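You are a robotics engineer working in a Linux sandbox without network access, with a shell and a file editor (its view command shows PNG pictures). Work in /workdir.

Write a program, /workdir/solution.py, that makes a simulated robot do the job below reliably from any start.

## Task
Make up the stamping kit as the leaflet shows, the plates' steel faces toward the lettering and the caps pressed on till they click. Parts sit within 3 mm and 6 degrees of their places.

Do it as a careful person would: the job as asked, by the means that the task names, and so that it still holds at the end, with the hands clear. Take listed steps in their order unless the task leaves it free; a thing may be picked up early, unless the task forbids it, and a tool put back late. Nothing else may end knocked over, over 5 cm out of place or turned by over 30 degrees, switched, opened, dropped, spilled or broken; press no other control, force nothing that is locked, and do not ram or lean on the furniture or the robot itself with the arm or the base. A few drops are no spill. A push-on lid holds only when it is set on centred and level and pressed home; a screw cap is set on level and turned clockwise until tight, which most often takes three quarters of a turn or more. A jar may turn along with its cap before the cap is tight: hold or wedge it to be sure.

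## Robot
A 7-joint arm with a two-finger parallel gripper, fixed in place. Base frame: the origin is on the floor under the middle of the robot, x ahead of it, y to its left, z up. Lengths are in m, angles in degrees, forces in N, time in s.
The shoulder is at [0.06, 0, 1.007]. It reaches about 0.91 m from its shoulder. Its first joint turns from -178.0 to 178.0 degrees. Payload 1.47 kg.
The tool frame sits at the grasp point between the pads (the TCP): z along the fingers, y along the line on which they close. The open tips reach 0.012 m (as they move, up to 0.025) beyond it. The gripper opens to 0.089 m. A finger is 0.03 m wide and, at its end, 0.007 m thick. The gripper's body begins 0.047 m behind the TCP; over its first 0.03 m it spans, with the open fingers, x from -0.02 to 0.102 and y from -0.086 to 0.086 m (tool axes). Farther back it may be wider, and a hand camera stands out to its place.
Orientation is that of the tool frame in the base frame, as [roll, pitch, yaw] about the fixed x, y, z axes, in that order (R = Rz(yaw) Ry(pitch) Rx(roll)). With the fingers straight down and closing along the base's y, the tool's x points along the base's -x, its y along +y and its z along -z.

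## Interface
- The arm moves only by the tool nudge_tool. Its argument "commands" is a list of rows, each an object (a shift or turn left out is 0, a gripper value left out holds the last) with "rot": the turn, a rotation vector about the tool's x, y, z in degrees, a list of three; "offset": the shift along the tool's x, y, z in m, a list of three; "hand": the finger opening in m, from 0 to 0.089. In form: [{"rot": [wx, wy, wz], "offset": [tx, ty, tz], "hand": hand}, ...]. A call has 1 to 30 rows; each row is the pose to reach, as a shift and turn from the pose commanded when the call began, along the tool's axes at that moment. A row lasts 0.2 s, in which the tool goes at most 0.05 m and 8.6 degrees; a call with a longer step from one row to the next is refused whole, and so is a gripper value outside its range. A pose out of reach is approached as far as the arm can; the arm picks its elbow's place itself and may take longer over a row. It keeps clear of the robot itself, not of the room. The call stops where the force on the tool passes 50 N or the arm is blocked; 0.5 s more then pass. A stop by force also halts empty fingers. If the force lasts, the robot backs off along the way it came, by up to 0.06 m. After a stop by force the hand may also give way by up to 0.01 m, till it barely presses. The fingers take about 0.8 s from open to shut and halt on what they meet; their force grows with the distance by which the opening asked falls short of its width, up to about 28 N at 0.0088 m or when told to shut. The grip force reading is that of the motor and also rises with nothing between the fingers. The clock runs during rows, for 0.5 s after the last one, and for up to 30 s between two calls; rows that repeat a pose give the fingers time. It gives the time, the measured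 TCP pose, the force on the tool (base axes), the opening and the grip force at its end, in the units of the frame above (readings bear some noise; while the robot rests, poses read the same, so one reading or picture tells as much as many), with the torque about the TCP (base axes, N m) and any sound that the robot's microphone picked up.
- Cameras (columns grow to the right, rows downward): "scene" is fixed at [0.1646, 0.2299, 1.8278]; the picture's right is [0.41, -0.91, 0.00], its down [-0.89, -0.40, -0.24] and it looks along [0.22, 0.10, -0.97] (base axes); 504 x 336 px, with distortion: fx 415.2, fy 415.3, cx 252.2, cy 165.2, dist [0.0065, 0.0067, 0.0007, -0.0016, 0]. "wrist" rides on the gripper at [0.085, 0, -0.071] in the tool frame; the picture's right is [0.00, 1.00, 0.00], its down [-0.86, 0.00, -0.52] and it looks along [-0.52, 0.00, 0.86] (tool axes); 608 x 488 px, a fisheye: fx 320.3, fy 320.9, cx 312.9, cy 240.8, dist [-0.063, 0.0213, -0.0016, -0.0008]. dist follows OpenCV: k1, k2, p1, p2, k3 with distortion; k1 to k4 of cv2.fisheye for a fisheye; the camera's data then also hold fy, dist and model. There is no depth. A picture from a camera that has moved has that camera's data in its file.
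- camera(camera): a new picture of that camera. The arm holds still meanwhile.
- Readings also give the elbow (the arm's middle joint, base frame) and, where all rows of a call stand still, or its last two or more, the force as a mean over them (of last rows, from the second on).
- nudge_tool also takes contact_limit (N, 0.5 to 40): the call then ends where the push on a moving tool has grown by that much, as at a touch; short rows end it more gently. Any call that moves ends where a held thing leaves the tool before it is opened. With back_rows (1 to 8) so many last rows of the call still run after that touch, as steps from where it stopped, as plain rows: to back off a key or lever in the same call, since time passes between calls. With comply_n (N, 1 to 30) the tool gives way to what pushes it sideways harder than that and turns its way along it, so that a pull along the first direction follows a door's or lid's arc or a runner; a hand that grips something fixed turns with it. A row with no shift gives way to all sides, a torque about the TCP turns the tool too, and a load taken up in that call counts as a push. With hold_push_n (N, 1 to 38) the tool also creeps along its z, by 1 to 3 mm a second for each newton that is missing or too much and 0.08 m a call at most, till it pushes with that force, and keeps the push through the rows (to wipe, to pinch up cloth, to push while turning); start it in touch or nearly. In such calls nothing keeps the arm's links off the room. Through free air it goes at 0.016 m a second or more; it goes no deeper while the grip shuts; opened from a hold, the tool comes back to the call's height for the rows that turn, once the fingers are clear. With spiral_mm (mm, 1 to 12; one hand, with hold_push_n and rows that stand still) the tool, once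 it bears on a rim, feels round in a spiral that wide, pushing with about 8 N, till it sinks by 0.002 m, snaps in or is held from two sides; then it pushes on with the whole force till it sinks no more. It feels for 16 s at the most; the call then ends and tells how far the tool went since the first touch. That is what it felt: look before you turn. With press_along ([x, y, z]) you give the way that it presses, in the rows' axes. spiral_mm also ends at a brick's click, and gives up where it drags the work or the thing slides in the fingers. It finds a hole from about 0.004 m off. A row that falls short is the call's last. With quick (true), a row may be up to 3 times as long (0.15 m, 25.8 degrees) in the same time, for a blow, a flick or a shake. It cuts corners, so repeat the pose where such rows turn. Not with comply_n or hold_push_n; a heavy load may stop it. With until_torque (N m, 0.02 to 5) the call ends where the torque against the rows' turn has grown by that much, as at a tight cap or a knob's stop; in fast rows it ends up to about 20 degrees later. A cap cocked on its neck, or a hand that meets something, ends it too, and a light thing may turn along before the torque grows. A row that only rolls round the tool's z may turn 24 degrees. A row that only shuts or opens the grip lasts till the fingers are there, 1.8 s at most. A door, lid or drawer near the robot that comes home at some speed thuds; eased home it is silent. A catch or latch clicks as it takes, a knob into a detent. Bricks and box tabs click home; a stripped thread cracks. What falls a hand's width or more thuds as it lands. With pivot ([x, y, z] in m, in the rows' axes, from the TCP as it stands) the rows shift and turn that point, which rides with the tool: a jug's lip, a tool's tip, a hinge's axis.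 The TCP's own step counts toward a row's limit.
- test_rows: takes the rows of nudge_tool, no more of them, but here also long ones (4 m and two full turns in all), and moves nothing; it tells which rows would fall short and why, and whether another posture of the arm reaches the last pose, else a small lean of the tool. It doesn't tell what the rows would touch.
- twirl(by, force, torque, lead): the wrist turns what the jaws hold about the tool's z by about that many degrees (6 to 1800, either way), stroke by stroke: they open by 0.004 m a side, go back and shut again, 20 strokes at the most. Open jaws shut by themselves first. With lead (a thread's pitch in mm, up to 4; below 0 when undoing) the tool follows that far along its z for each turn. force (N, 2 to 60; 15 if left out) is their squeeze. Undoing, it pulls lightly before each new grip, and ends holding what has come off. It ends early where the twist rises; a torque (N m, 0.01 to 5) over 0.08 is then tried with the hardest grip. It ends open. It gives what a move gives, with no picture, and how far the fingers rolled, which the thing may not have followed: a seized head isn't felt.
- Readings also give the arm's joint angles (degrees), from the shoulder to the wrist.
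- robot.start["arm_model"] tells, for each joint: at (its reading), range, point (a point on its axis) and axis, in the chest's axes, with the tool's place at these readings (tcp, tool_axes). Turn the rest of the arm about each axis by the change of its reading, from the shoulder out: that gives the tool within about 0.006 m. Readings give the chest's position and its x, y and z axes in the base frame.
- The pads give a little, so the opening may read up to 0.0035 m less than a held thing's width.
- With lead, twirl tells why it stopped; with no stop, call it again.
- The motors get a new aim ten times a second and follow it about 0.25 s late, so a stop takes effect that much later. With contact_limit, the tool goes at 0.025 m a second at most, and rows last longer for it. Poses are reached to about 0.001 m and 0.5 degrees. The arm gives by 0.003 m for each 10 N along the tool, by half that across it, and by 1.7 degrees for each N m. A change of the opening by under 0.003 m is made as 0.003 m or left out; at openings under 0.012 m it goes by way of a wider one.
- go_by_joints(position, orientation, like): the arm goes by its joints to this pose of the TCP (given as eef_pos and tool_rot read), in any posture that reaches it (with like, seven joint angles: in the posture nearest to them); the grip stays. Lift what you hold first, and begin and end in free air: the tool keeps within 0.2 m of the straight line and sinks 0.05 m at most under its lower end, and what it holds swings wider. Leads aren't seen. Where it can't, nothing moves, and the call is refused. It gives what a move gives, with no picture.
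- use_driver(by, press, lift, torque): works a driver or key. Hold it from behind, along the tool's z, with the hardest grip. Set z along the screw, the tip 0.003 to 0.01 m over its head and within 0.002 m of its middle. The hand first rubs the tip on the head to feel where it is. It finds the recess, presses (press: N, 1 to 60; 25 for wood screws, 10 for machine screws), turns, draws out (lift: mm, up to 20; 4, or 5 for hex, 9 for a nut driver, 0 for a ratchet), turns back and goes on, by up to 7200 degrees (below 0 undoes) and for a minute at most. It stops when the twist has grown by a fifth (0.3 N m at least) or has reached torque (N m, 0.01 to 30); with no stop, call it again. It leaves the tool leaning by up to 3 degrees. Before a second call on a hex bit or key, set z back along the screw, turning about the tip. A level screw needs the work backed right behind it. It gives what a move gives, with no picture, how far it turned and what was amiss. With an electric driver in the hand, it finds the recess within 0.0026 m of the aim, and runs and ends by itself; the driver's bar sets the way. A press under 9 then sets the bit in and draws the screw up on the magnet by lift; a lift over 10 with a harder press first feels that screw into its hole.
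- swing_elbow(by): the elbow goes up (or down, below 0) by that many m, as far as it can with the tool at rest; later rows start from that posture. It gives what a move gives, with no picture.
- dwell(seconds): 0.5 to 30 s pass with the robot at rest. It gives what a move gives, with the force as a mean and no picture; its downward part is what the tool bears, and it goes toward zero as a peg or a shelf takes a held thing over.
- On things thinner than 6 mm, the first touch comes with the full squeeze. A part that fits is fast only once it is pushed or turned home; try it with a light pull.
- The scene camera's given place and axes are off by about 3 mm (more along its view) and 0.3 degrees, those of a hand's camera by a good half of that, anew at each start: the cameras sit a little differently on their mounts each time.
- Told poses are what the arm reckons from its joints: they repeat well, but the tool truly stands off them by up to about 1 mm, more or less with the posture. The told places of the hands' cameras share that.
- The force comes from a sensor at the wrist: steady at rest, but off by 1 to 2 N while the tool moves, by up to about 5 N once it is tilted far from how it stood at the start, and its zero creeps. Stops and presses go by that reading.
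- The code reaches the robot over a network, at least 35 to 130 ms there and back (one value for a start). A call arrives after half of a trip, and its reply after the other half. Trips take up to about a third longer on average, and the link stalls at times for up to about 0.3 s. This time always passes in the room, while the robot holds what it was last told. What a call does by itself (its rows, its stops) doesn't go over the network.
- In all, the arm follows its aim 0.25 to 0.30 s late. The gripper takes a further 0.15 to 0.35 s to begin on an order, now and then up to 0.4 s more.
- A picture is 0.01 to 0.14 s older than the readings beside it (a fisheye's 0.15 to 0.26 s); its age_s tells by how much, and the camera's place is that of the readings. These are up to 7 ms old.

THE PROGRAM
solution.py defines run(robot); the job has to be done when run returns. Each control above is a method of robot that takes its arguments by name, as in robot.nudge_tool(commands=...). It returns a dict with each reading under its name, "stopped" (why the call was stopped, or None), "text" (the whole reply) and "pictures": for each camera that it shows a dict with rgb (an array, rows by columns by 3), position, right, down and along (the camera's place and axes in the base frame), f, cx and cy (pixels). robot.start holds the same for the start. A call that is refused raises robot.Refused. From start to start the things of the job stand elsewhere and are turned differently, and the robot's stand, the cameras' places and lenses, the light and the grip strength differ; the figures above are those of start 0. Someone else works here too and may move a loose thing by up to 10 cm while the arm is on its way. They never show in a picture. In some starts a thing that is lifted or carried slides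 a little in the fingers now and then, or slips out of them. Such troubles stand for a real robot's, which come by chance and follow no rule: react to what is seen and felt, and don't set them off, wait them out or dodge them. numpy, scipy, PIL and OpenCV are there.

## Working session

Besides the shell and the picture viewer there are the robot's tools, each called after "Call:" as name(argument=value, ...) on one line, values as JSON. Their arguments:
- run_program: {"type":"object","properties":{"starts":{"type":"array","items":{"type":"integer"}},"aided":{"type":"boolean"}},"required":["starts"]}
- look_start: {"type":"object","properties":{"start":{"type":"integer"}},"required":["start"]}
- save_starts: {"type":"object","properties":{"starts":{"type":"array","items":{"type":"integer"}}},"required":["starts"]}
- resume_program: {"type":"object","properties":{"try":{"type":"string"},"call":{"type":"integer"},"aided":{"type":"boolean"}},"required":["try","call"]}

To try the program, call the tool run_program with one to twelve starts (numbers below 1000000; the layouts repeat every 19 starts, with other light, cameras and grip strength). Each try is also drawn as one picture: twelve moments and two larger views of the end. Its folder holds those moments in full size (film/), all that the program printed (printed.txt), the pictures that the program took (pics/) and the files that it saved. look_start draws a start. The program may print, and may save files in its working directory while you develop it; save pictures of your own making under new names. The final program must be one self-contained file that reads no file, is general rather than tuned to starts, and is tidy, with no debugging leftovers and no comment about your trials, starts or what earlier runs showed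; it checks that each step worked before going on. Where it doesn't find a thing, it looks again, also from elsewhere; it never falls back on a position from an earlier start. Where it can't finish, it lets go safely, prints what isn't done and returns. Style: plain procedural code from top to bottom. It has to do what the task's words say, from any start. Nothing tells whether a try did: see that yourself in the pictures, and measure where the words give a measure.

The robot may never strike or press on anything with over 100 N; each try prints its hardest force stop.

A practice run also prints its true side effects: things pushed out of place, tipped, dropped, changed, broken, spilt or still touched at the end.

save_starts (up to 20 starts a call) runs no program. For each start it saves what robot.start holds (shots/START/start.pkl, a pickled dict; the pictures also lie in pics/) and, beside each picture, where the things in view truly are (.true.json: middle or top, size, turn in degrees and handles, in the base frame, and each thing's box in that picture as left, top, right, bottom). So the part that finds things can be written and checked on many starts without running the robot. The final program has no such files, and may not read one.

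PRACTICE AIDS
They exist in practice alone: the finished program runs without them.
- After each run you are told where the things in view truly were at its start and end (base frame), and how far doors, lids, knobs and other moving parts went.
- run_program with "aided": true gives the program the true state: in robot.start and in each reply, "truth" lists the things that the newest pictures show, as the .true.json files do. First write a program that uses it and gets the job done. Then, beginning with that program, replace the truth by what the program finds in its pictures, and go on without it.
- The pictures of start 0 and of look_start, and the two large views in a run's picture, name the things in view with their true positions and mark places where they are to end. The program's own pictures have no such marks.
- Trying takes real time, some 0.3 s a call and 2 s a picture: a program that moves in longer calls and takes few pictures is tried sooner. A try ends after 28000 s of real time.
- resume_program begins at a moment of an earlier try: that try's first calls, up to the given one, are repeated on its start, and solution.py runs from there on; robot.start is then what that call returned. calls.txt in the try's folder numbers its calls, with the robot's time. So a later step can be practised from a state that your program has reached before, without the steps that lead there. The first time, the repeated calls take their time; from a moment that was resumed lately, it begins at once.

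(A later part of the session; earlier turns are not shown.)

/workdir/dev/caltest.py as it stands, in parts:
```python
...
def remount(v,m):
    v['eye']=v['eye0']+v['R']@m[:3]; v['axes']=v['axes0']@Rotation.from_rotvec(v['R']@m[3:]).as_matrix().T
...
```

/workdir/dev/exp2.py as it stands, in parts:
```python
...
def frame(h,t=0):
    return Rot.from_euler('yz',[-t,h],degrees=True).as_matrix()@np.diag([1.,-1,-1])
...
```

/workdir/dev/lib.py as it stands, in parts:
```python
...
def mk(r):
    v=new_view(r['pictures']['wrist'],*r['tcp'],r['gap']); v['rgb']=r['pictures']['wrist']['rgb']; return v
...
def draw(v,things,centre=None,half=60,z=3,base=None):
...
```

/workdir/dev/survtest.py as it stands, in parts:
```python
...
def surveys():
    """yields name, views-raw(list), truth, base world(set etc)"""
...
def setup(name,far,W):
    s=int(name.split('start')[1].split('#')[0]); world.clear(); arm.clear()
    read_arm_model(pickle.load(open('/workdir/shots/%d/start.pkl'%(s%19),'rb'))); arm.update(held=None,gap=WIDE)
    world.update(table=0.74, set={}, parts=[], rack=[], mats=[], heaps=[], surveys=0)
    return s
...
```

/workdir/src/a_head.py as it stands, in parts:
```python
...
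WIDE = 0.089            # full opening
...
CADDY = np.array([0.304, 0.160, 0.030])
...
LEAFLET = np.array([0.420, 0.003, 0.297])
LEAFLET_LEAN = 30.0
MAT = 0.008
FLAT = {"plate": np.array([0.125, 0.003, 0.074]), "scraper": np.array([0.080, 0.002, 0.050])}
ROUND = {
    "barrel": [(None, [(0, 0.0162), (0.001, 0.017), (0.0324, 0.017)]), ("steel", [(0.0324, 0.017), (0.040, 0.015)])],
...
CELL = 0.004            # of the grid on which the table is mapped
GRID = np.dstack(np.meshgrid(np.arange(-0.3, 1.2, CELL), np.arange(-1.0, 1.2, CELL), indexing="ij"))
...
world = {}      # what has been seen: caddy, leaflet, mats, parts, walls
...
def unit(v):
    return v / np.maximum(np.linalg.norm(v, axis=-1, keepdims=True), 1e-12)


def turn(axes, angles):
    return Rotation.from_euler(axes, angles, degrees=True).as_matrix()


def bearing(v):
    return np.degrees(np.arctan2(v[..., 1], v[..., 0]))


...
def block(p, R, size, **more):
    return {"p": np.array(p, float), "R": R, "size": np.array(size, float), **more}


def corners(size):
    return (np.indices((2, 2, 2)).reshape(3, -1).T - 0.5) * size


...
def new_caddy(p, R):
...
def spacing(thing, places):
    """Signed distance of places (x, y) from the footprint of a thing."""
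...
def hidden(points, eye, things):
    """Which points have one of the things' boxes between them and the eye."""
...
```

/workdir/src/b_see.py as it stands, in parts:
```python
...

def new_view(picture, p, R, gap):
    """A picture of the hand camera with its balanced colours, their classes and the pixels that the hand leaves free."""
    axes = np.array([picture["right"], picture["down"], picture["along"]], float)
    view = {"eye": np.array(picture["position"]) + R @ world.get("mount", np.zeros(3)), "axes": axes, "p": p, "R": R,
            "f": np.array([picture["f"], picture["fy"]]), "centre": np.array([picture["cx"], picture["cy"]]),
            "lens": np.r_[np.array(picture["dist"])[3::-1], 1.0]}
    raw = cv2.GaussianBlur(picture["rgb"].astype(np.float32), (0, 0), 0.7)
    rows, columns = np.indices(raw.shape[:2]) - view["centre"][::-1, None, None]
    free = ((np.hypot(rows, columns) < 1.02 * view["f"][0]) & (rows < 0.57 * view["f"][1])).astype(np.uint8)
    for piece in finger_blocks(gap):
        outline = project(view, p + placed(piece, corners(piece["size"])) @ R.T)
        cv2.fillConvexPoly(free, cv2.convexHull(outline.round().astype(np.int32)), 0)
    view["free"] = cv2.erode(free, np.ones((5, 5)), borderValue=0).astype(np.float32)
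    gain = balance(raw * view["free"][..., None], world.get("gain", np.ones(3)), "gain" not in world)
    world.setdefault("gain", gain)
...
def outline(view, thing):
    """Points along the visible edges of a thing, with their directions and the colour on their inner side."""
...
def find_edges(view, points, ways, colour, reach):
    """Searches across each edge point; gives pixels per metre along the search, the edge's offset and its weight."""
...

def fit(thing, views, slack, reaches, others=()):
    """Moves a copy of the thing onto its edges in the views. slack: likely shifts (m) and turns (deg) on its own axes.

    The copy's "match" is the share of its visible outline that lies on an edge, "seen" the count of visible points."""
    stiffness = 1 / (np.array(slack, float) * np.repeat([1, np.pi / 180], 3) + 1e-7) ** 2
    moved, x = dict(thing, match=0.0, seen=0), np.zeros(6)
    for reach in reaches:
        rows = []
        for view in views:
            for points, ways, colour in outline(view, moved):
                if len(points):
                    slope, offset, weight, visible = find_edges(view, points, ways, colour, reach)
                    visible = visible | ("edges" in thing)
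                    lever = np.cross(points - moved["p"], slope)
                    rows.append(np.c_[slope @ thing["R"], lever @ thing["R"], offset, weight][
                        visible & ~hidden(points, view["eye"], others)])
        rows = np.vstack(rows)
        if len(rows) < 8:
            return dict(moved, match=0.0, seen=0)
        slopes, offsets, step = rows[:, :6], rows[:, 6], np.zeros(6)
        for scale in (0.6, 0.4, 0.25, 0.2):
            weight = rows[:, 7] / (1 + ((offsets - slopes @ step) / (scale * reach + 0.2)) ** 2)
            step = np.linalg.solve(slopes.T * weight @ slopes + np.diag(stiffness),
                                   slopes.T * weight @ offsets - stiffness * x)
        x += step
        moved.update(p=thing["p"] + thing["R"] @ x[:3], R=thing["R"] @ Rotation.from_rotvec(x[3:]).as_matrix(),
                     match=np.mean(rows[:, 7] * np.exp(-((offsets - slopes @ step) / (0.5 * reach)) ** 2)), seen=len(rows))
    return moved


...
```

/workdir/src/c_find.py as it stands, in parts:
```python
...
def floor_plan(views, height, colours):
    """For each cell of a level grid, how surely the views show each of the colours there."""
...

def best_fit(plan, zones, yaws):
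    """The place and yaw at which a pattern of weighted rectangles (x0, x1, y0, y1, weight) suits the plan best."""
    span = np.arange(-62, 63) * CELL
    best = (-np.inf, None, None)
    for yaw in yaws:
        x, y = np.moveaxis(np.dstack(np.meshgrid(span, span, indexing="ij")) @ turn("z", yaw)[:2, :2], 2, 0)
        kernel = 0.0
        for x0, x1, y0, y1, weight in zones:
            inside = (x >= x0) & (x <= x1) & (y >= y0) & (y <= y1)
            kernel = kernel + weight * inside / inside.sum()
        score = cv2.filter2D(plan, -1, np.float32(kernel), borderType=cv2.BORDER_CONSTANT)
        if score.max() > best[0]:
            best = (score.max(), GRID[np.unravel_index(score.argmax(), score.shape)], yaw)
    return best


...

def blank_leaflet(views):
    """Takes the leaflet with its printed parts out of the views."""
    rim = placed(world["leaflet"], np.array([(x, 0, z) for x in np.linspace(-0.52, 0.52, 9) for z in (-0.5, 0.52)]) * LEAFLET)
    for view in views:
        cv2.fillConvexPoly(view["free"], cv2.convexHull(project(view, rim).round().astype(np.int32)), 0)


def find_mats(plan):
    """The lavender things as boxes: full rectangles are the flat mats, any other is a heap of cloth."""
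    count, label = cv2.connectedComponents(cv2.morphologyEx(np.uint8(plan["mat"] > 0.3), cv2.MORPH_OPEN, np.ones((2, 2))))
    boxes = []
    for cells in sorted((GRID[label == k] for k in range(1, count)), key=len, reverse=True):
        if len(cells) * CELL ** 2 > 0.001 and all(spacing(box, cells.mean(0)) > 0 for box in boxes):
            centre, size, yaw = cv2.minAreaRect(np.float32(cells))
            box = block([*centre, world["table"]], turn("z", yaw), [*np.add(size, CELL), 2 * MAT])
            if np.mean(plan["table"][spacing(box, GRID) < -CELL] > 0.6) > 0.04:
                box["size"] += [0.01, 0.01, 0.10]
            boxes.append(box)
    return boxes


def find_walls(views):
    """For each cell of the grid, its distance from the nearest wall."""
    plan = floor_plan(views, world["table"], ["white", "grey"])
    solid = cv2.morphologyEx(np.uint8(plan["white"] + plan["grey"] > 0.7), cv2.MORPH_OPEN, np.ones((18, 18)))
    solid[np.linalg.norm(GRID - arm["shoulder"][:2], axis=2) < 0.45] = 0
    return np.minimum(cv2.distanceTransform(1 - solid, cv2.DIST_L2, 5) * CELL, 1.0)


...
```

View /tmp/a.png

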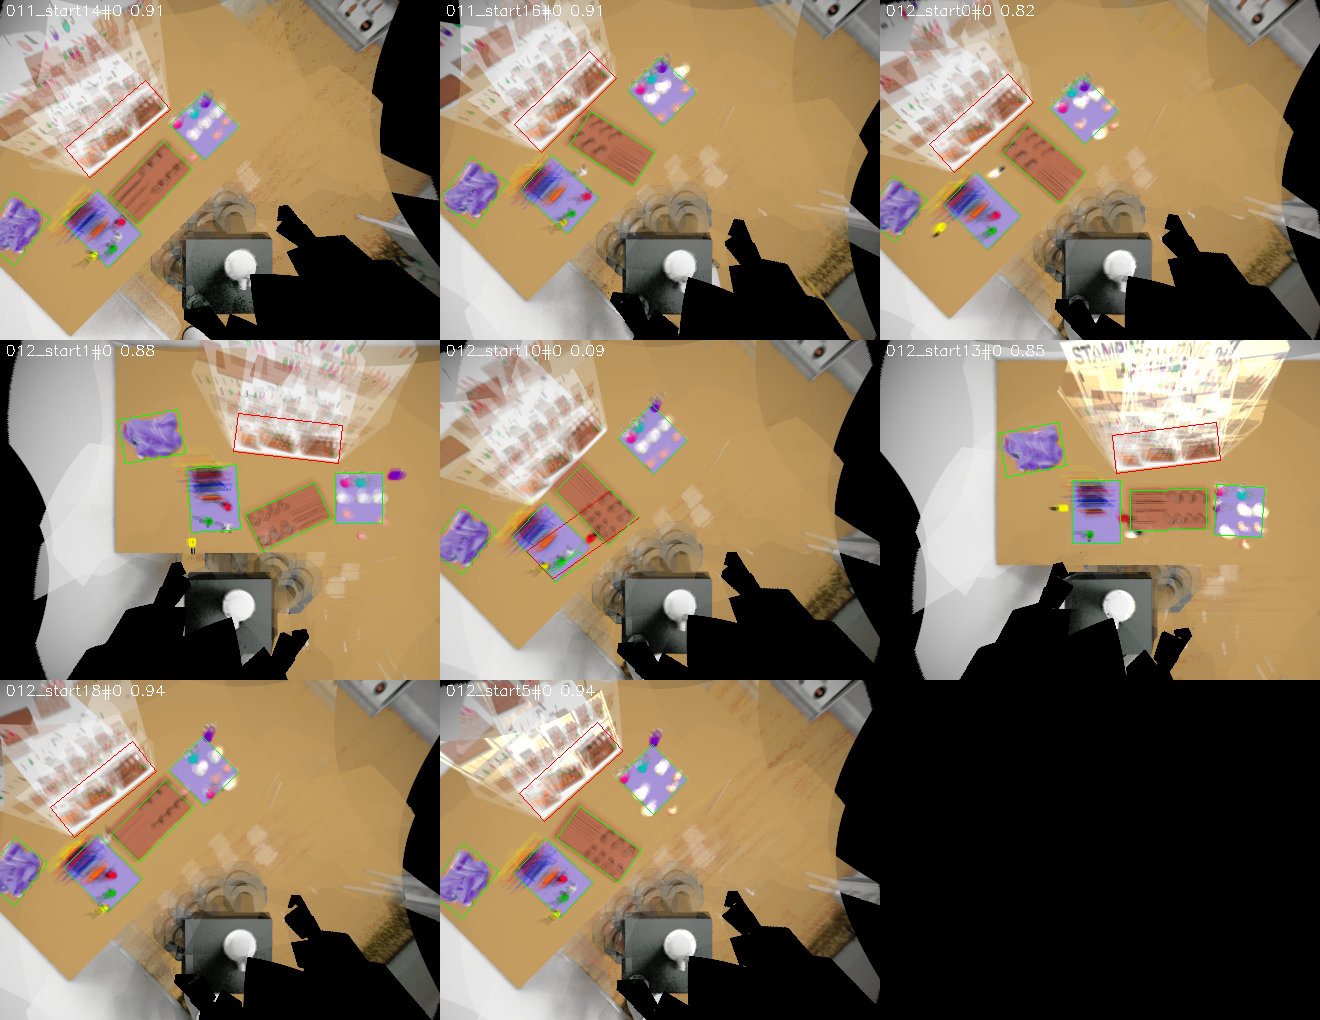

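```bash
cd /workdir && cp -r src src_v1 && python3 - <<'EOF'
import re
p='src/b_see.py'; s=open(p).read()
s=s.replace('''def new_view(picture, p, R, gap):
    """A picture of the hand camera with its balanced colours, their classes and the pixels that the hand leaves free."""
    axes = np.array([picture["right"], picture["down"], picture["along"]], float)
    view = {"eye": np.array(picture["position"]) + R @ world.get("mount", np.zeros(3)), "axes": axes, "p": p, "R": R,
            "f": np.array([picture["f"], picture["fy"]]), "centre": np.array([picture["cx"], picture["cy"]]),
            "lens": np.r_[np.array(picture["dist"])[3::-1], 1.0]}
''','''def remount(view):
    """Sets the view's camera as it truly sits on the hand."""
    view["eye"] = view["told"][0] + view["R"] @ world["mount"][:3]
    view["axes"] = view["told"][1:] @ Rotation.from_rotvec(view["R"] @ world["mount"][3:]).as_matrix().T


def new_view(picture, p, R, gap):
    """A picture of the hand camera with its balanced colours, their classes and the pixels that the hand leaves free."""
    view = {"told": np.array([picture[name] for name in ("position", "right", "down", "along")], float), "p": p, "R": R,
            "f": np.array([picture["f"], picture["fy"]]), "centre": np.array([picture["cx"], picture["cy"]]),
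            "lens": np.r_[np.array(picture["dist"])[3::-1], 1.0]}
    remount(view)
''')
i=s.index('def fit(thing')
s=s[:i]+'''def measure(view, thing, reach, others=()):
    """A row for each visible edge point of a thing: the point, the pixels per metre across it, its offset and weight."""
    rows = [np.zeros((0, 8))]
    for points, ways, colour in outline(view, thing):
        if len(points):
            slope, offset, weight, free = find_edges(view, points, ways, colour, reach)
            rows.append(np.c_[points, slope, offset, weight][(free | ("edges" in thing)) & ~hidden(points, view["eye"], others)])
    return np.vstack(rows)


def solve(slopes, offsets, weights, spreads, x, reach):
    """The step from x that best explains the offsets, with little regard for those that don't agree with the rest."""
    stiffness, step = 1 / (spreads + 1e-7) ** 2, np.zeros(len(x))
    for scale in (0.6, 0.4, 0.25, 0.2):
        weight = weights / (1 + ((offsets - slopes @ step) / (scale * reach + 0.2)) ** 2)
        step = np.linalg.solve(slopes.T * weight @ slopes + np.diag(stiffness), slopes.T * weight @ offsets - stiffness * x)
    return step


def fit(thing, views, slack, reaches, others=()):
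    """Moves a copy of the thing onto its edges in the views. slack: likely shifts (m) and turns (deg) on its own axes.

    The copy's "match" is the share of its visible outline that lies on an edge, "seen" the count of visible points."""
    moved, x = dict(thing), np.zeros(6)
    for reach in reaches:
        rows = np.vstack([measure(view, moved, reach, others) for view in views])
        if len(rows) < 8:
            return dict(moved, match=0.0, seen=0)
        slopes = np.c_[rows[:, 3:6] @ thing["R"], np.cross(rows[:, :3] - moved["p"], rows[:, 3:6]) @ thing["R"]]
        step = solve(slopes, rows[:, 6], rows[:, 7], slack * np.repeat([1, np.pi / 180], 3), x, reach)
        x += step
        moved.update(p=thing["p"] + thing["R"] @ x[:3], R=thing["R"] @ Rotation.from_rotvec(x[3:]).as_matrix(),
                     match=np.mean(rows[:, 7] * np.exp(-((rows[:, 6] - slopes @ step) / (0.5 * reach)) ** 2)), seen=len(rows))
    return moved


def finger_edges():
    """Points along the outline of the open fingers, and their directions, in the tool frame."""
    g = WIDE / 2 - 0.0001
    lines = [((0.0101, g, 0.00844), (-0.0119, g, 0.00844)), ((-0.0145, g, 0.0045), (-0.0145, g, -0.0245)),
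             ((0.0136, g + 0.0057, 0.00996), (0.0136, g + 0.0033, 0.00996)),
             ((0.0151, g + 0.0075, -0.0045), (0.0151, g + 0.0075, 0.0055)),
             ((0.0071, g + 0.0145, -0.0225), (0.0071, g + 0.0145, -0.0085))]
    points = np.vstack([np.linspace(a, b, 10) for a, b in lines])
    ways = -np.repeat([unit(np.subtract(b, a)) for a, b in lines], 10, 0)
    return np.vstack([points, points * [1, -1, 1]]), np.vstack([ways, ways * [-1, 1, -1]])


def calibrate(views, reaches, caddy=None):
    """Finds how the camera sits on the hand from the open fingers and, if given, the caddy, whose pose it refines."""
    spreads = np.r_[np.full(3, 0.0017), np.full(3, 0.003), np.ones(4)]
    for reach in reaches:
        rows = []
        for view in views:
            fingers = {"p": view["p"], "R": view["R"], "edges": finger_edges()}
            for thing, weight in [(fingers, 15 / len(views))] + [(caddy, 1)] * bool(caddy):
                points, slope, offsets, weights = np.split(measure(view, thing, reach), [3, 6, 7], 1)
                own = np.c_[slope, np.cross(points - thing["p"], slope)[:, 2]] * (thing is caddy)
                rows.append(np.c_[-slope @ view["R"], np.cross(slope, points - view["eye"]) @ view["R"], own, offsets, weights * weight])
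        rows = np.vstack(rows)
        step = solve(rows[:, :10], rows[:, 10], rows[:, 11], spreads, np.r_[world["mount"], np.zeros(4)], reach)
        world["mount"] = world["mount"] + step[:6]
        for view in views:
            remount(view)
        if caddy:
            caddy.update(p=caddy["p"] + step[6:9], R=turn("z", np.degrees(step[9])) @ caddy["R"])
'''
open(p,'w').write(s)

p='src/c_find.py'; s=open(p).read()
i=s.index('def best_fit'); j=s.index('def blank_leaflet')
s=s[:i]+'''def best_fits(plan, zones, yaws, count=1):
    """The places and yaws at which a pattern of weighted rectangles (x0, x1, y0, y1, weight) suits the plan best."""
    span, scores, found = np.arange(-62, 63) * CELL, [], []
    for yaw in yaws:
        x, y = np.moveaxis(np.dstack(np.meshgrid(span, span, indexing="ij")) @ turn("z", yaw)[:2, :2], 2, 0)
        kernel = 0.0
        for x0, x1, y0, y1, weight in zones:
            inside = (x >= x0) & (x <= x1) & (y >= y0) & (y <= y1)
            kernel = kernel + weight * inside / inside.sum()
        scores.append(cv2.filter2D(plan, -1, np.float32(kernel), borderType=cv2.BORDER_CONSTANT))
    scores = np.array(scores)
    for _ in range(count):
        k, i, j = np.unravel_index(scores.argmax(), scores.shape)
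        found.append((GRID[i, j], yaws[k]))
        scores[:, np.linalg.norm(GRID - GRID[i, j], axis=2) < 0.08] = -np.inf
    return found


def best_match(things):
    return max(things, key=lambda thing: thing["match"])


def find_caddy(views, table):
    x, y, z = CADDY / 2
    plan = floor_plan(views, table + z, ["caddy"])["caddy"]
    centre, yaw = best_fits(plan, [(-x, x, -y, y, 1.7), (-x - 0.02, x + 0.02, -y - 0.02, y + 0.02, -1)], range(0, 180, 4))[0]
    return best_match(fit(new_caddy([*centre, table + z], turn("z", yaw + flip)), views, [0.02, 0.02, 0.01, 0, 0, 5],
                          (10, 7, 5, 3, 2, 2)) for flip in (0, 180))


def find_leaflet(views):
    """The leaflet, found by the white margin along its foot; it faces the robot."""
    x, plan = LEAFLET[0] / 2, floor_plan(views, world["table"], ["white", "ground", "caddy"])
    zones = [(-x, x, 0, 0.016, 1), (-x, x, -0.02, 0, -1), (-x - 0.04, -x, -0.01, 0.03, -0.3), (x, x + 0.04, -0.01, 0.03, -0.3)]
    near = np.linalg.norm(GRID - world["caddy"]["p"][:2], axis=2) < 0.6
    yaws, tries = bearing(world["caddy"]["p"]) + np.arange(-160, -19, 3), []
    for place, yaw in best_fits((plan["white"] - plan["ground"] - plan["caddy"]) * near, zones, yaws, 6):
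        R = turn("xz", [-LEAFLET_LEAN, yaw])
        sheet = block([*place, world["table"]] + R[:, 2] * LEAFLET[2] / 2, R, LEAFLET, sections=[(corners(LEAFLET), "white")])
        tries.append(fit(sheet, views, [0.01, 0.01, 0.01, 1, 2, 3], (12, 8, 5, 3)))
        if tries[-1]["match"] > 0.7:
            break
    return best_match(tries)


'''+s[j:]
i=s.index('def find_mats'); j=s.index('def find_walls')
s=s[:i]+'''def find_mats(views, plan):
    """The two flat mats, and boxes round the other lavender things, which are heaps of cloth."""
    mats, heaps, rest = [], [], plan["mat"].copy()
    for size in MATS:
        x, y, z = size / 2
        zones = [(-x, x, -y, y, 1.8), (-x - 0.016, x + 0.016, -y - 0.016, y + 0.016, -1.4)]
        tries = [block([*centre, world["table"] + z], turn("z", yaw + more), size, sections=[(corners(size), "mat")])
                 for centre, yaw in best_fits(np.float32(rest > 0.3) * 0.6 + 0.4 * (1 - plan["table"]) * cv2.dilate(rest, np.ones((15, 15))), zones, range(0, 180, 3), 3) for more in (0, 90)]
        mat = best_match(fit(mat, views, [0.01, 0.01, 0, 0, 0, 3], (7, 4, 2, 2), [world["caddy"]]) for mat in tries)
        if mat["match"] > 0.4:
            mats.append(mat)
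            rest[spacing(mat, GRID) < 0.02] = 0
    count, label = cv2.connectedComponents(cv2.morphologyEx(np.uint8(rest > 0.3), cv2.MORPH_OPEN, np.ones((3, 3))))
    for cells in (GRID[label == k] for k in range(1, count)):
        if len(cells) * CELL ** 2 > 0.004:
            centre, size, yaw = cv2.minAreaRect(np.float32(cells))
            heaps.append(block([*centre, world["table"]], turn("z", yaw), [*np.add(size, 0.014), 0.12]))
    return mats, heaps


'''+s[j:]
open(p,'w').write(s)
p='src/a_head.py'; s=open(p).read()
s=s.replace('MAT = 0.008\n','MAT = 0.008\nMATS = np.array([[0.250, 0.190, MAT], [0.200, 0.190, MAT]])\n')
open(p,'w').write(s)
EOF
cat > /tmp/t2.py <<'EOF'
exec(open('/workdir/dev/survtest.py').read().split("if __name__")[0])
for name,far,near,T,W in surveys():
    if '#' in name and not name.endswith('#0'): continue
    setup(name,far,W); world['mount']=np.zeros(6)
    V=[mk(r) for r in far]; calibrate(V[:1],(12,8,5,3,2,2)); [remount(v) for v in V]
    t0=time.time(); world['caddy']=c=find_caddy(V,.74); V+=[mk(r) for r in near]; calibrate(V,(4,3,2,2),c); world['table']=c['p'][2]-.015
    t1=time.time(); world['leaflet']=l=find_leaflet(V[:8]); blank_leaflet(V); t2=time.time()
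    plan=floor_plan(V,world['table']+MAT/2,['table','mat']); mats,heaps=find_mats(V,plan)
    print(name,'z %.1f'%((world['table']-.74)*1e3),np.r_[world['mount'][:3]*1e3,np.degrees(world['mount'][3:])],'leaf %.2f'%l['match'],['%.2f %.0f'%(m['match'],m['size'][0]*1e3) for m in mats],[np.round(h['size'][:2],2).tolist() for h in heaps],'%.1f %.1f %.1f'%(t1-t0,t2-t1,time.time()-t2))
EOF
python3 /tmp/t2.py
```

```text
007_start19 z -0.6 [ 2.39 -0.49 -4.04  0.06 -0.   -0.07] leaf 0.86 ['0.62 250', '0.63 200'] [[0.18, 0.23]] 0.7 0.5 1.2
007_start20 z -0.2 [-0.93  1.47 -4.87 -0.02  0.28  0.01] leaf 0.69 ['0.69 250', '0.70 200'] [[0.17, 0.23]] 0.7 0.7 1.2
008_start21 z -0.3 [-1.58  0.95 -1.8   0.08  0.31 -0.12] leaf 0.93 ['0.61 250', '0.73 200'] [[0.17, 0.22]] 0.8 0.5 1.2
008_start22 z -0.3 [-0.06 -0.29 -0.73  0.06  0.29 -0.  ] leaf 0.78 ['0.66 250', '0.67 200'] [[0.17, 0.23]] 0.7 0.5 1.2
008_start23 z -1.6 [-0.3   0.58 -0.55  0.03 -0.11 -0.1 ] leaf 0.89 ['0.61 250', '0.60 200'] [[0.17, 0.22]] 0.7 0.5 1.2
008_start24 z 0.4 [-2.19  1.96 -3.27  0.06  0.19 -0.03] leaf 0.94 ['0.60 250', '0.66 200'] [[0.18, 0.21]] 0.8 0.5 1.2
008_start25 z 0.7 [ 0.16 -1.44 -6.05 -0.06  0.26 -0.13] leaf 0.71 ['0.84 250', '0.64 200'] [[0.17, 0.23]] 0.7 0.5 1.1
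008_start28 z -1.9 [ 1.06  0.61 -3.38  0.01 -0.43 -0.09] leaf 0.66 ['0.48 250', '0.56 200'] [[0.17, 0.24]] 0.7 0.6 1.2
008_start29 z 1.7 [-2.89  0.48 -0.   -0.19 -0.04 -0.03] leaf 0.91 ['0.59 250', '0.77 200'] [[0.18, 0.22]] 0.7 0.5 1.1
008_start30 z 0.0 [-0.47 -0.27 -3.   -0.24  0.24 -0.15] leaf 0.80 ['0.67 250', '0.62 200'] [[0.17, 0.23]] 0.7 0.5 1.1
008_start31 z 0.3 [-0.12 -1.35 -2.94 -0.07 -0.03  0.27] leaf 0.86 ['0.59 250', '0.64 200'] [[0.17, 0.23]] 0.7 0.5 1.2
008_start32 z 0.2 [-2.24 -0.25  0.16  0.04  0.31  0.05] leaf 0.76 ['0.88 250', '0.63 200'] [[0.17, 0.22]] 0.7 0.5 1.2
008_start34 z 0.0 [ 0.27 -0.35 -0.54 -0.19  0.03 -0.42] leaf 0.89 ['0.55 250', '0.68 200'] [[0.17, 0.23]] 0.7 0.5 1.2
008_start37 z -1.1 [ 0.57 -0.55 -3.97 -0.23  0.04 -0.29] leaf 0.85 ['0.51 250', '0.65 200'] [[0.16, 0.22]] 0.7 0.5 1.2
011_start14#0 z -0.0 [-0.35  0.56 -1.97 -0.27  0.24  0.1 ] leaf 0.91 ['0.57 250', '0.54 200'] [[0.17, 0.24]] 1.6 0.6 1.6
011_start16#0 z 0.3 [-0.87  0.98 -3.52  0.03  0.36 -0.22] leaf 0.96 ['0.57 250', '0.58 200'] [[0.08, 0.22]] 1.5 0.5 1.6
012_start0#0 z -0.9 [-0.14  1.16 -3.11 -0.2   0.35 -0.14] leaf 0.93 ['0.57 250', '0.56 200'] [[0.13, 0.23]] 1.6 0.6 1.7
012_start1#0 z -0.4 [-2.19  0.93 -1.18 -0.32  0.2  -0.04] leaf 0.91 ['0.55 250', '0.61 200'] [[0.17, 0.23]] 1.6 0.7 1.7
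012_start10#0 z 0.2 [-0.58  0.53 -0.24 -0.04  0.07  0.01] leaf 0.86 ['0.52 250', '0.65 200'] [[0.17, 0.22]] 1.7 0.6 1.7
012_start13#0 z -0.0 [-0.36 -1.5  -3.9  -0.16  0.24  0.16] leaf 0.87 ['0.62 250', '0.55 200'] [[0.17, 0.23]] 1.6 0.6 1.6
012_start18#0 z -0.1 [ 1.89 -2.28 -5.91 -0.08  0.05  0.04] leaf 0.94 ['0.51 250', '0.48 200'] [[0.18, 0.21]] 1.5 0.5 1.5
012_start5#0 z -0.4 [-1.16 -0.45 -2.96 -0.11 -0.01  0.15] leaf 0.94 ['0.53 250', '0.49 200'] [[0.18, 0.22]] 1.5 0.5 1.5
```

```bash
cd /workdir && cat > /tmp/t3.py <<'EOF'
exec(open('/workdir/dev/survtest.py').read().split("if __name__")[0])
D=[]
for name,far,near,T,W in surveys():
    if not name.endswith('#0'): continue
    setup(name,far,W); world['mount']=np.zeros(6)
    V=[mk(r) for r in far]; calibrate(V[:1],(12,8,5,3,2,2)); [remount(v) for v in V]
    world['caddy']=c=find_caddy(V,.74); V+=[mk(r) for r in near]; calibrate(V,(4,3,2,2),c); world['table']=c['p'][2]-.015
    plan=floor_plan(V,world['table']+MAT/2,['table','mat']); mats,heaps=find_mats(V,plan)
    D.append((V[:8],mats,c))
for i in (0,1):
    for dx in (-4,-2,0,2):
        print(i,dx,[round(np.mean([fit(dict(m[i],sections=[(corners(m[i]['size']+[dx/1e3,dy/1e3,0]),'mat')]),V,[.01,.01,0,0,0,3],(3,2,2),[c])['match'] for V,m,c in D]),2) for dy in (-6,-4,-2,0,2)])
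V,m,c=D[6]
cv2.imwrite('/tmp/a.png',np.hstack([draw(V[k],m,m[i]['p'],110,3) for i,k in ((0,3),(1,0))]))
EOF
python3 /tmp/t3.py
```

```text
0 -4 [np.float64(0.34), np.float64(0.4), np.float64(0.51), np.float64(0.54), np.float64(0.45)]
0 -2 [np.float64(0.37), np.float64(0.44), np.float64(0.54), np.float64(0.57), np.float64(0.48)]
0 0 [np.float64(0.4), np.float64(0.46), np.float64(0.56), np.float64(0.59), np.float64(0.5)]
0 2 [np.float64(0.37), np.float64(0.44), np.float64(0.53), np.float64(0.56), np.float64(0.47)]
1 -4 [np.float64(0.39), np.float64(0.42), np.float64(0.48), np.float64(0.51), np.float64(0.48)]
1 -2 [np.float64(0.47), np.float64(0.49), np.float64(0.55), np.float64(0.58), np.float64(0.55)]
1 0 [np.float64(0.49), np.float64(0.51), np.float64(0.57), np.float64(0.6), np.float64(0.56)]
1 2 [np.float64(0.43), np.float64(0.45), np.float64(0.51), np.float64(0.54), np.float64(0.51)]
```

View /tmp/a.png

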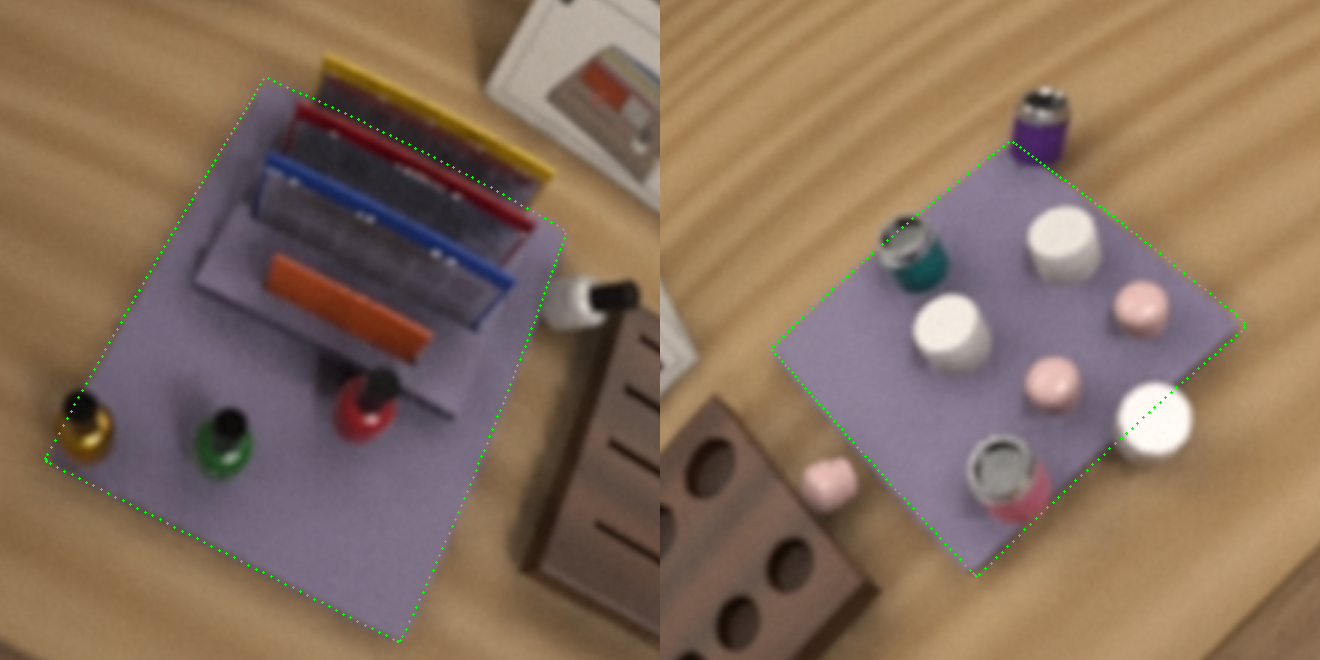

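```bash
cd /workdir && cat > /tmp/t4.py <<'EOF'
exec(open('/workdir/dev/survtest.py').read().split("if __name__")[0])
for name,far,near,T,W in surveys():
    if '#' in name and not name.endswith('#0'): continue
    setup(name,far,W); world['mount']=np.zeros(6)
    V=[mk(r) for r in far]; calibrate(V[:1],(12,8,5,3,2,2)); [remount(v) for v in V]
    world['caddy']=c=find_caddy(V,.74); world['table']=c['p'][2]-.015
    world['leaflet']=l=find_leaflet(V[:8]); blank_leaflet(V)
    plan=floor_plan(V,world['table']+MAT/2,['table','mat'])
    cover=(1-plan['table'])*cv2.dilate(np.float32(plan['mat']>.3),np.ones((13,13)))*(spacing(c,GRID)>0)
    cover=np.float32(cover); o=name
    for size in MATS:
        x,y,z=size/2
        zones=[(-x,x,-y,y,2),(-x-.016,x+.016,-y-.016,y+.016,-1.3)]
        o+=' |'
        for centre,yaw in best_fits(cover,zones,range(0,180,3),2):
            ms=[fit(block([*centre,world['table']+z],turn('z',yaw+m),size,sections=[(corners(size),'mat')]),V,[.01,.01,0,0,0,3],(7,4,2,2),[c]) for m in (0,90)]
            sp=spacing(ms[0],GRID)
            o+='  %.2f (%.2f %.2f)'%(2*cover[sp<0].mean()-1.3*cover[sp<.016].mean(),ms[0]['match'],ms[1]['match'])
            if 'b' not in dir() or b is None: b=ms[0]
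        cover[spacing(b,GRID)<.01]=0; b=None
    print(o)
EOF
python3 /tmp/t4.py
```

```text
007_start19 |  0.89 (0.63 0.21)  0.81 (0.47 0.28) |  0.92 (0.63 0.33)  0.76 (0.21 0.23)
007_start20 |  0.91 (0.70 0.04)  0.77 (0.47 0.38) |  0.93 (0.69 0.38)  0.75 (0.17 0.18)
008_start21 |  0.91 (0.60 0.27)  0.77 (0.56 0.12) |  0.96 (0.67 0.26)  0.74 (0.20 0.22)
008_start22 |  0.90 (0.65 0.10)  0.76 (0.39 0.35) |  0.93 (0.65 0.39)  0.74 (0.18 0.18)
008_start23 |  0.89 (0.60 0.06)  0.80 (0.13 0.39) |  0.87 (0.57 0.32)  0.75 (0.18 0.20)
008_start24 |  0.89 (0.59 0.36)  0.79 (0.28 0.22) |  0.91 (0.66 0.41)  0.74 (0.21 0.20)
008_start25 |  0.91 (0.84 0.10)  0.80 (0.35 0.38) |  0.96 (0.66 0.23)  0.76 (0.16 0.15)
008_start28 |  0.88 (0.47 0.10)  0.76 (0.40 0.15) |  0.92 (0.54 0.31)  0.74 (0.22 0.23)
008_start29 |  0.91 (0.60 0.07)  0.75 (0.49 0.35) |  0.93 (0.75 0.47)  0.75 (0.21 0.21)
008_start30 |  0.90 (0.66 0.04)  0.73 (0.34 0.36) |  0.92 (0.64 0.37)  0.76 (0.17 0.17)
008_start31 |  0.89 (0.56 0.07)  0.77 (0.42 0.37) |  0.91 (0.63 0.31)  0.74 (0.19 0.20)
008_start32 |  0.93 (0.86 0.08)  0.78 (0.22 0.34) |  0.91 (0.59 0.34)  0.75 (0.16 0.17)
008_start34 |  0.89 (0.57 0.19)  0.78 (0.43 0.18) |  0.92 (0.54 0.32)  0.75 (0.19 0.21)
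008_start37 |  0.89 (0.48 0.28)  0.77 (0.40 0.12) |  0.90 (0.52 0.29)  0.74 (0.20 0.21)
011_start14#0 |  0.87 (0.60 0.12)  0.78 (0.54 0.20) |  0.95 (0.64 0.38)  0.75 (0.20 0.17)
011_start16#0 |  0.88 (0.51 0.10)  0.75 (0.46 0.17) |  0.94 (0.60 0.40)  0.74 (0.16 0.15)
012_start0#0 |  0.86 (0.43 0.15)  0.80 (0.41 0.21) |  0.93 (0.56 0.34)  0.77 (0.16 0.17)
012_start1#0 |  0.88 (0.59 0.05)  0.78 (0.41 0.11) |  0.96 (0.60 0.25)  0.72 (0.19 0.22)
012_start10#0 |  0.87 (0.53 0.11)  0.75 (0.44 0.42) |  0.93 (0.67 0.44)  0.78 (0.15 0.15)
012_start13#0 |  0.91 (0.64 0.07)  0.78 (0.24 0.18) |  0.94 (0.56 0.29)  0.73 (0.18 0.19)
012_start18#0 |  0.87 (0.50 0.07)  0.73 (0.34 0.28) |  0.90 (0.50 0.31)  0.80 (0.18 0.18)
012_start5#0 |  0.90 (0.59 0.06)  0.75 (0.44 0.13) |  0.92 (0.54 0.33)  0.77 (0.18 0.16)
```

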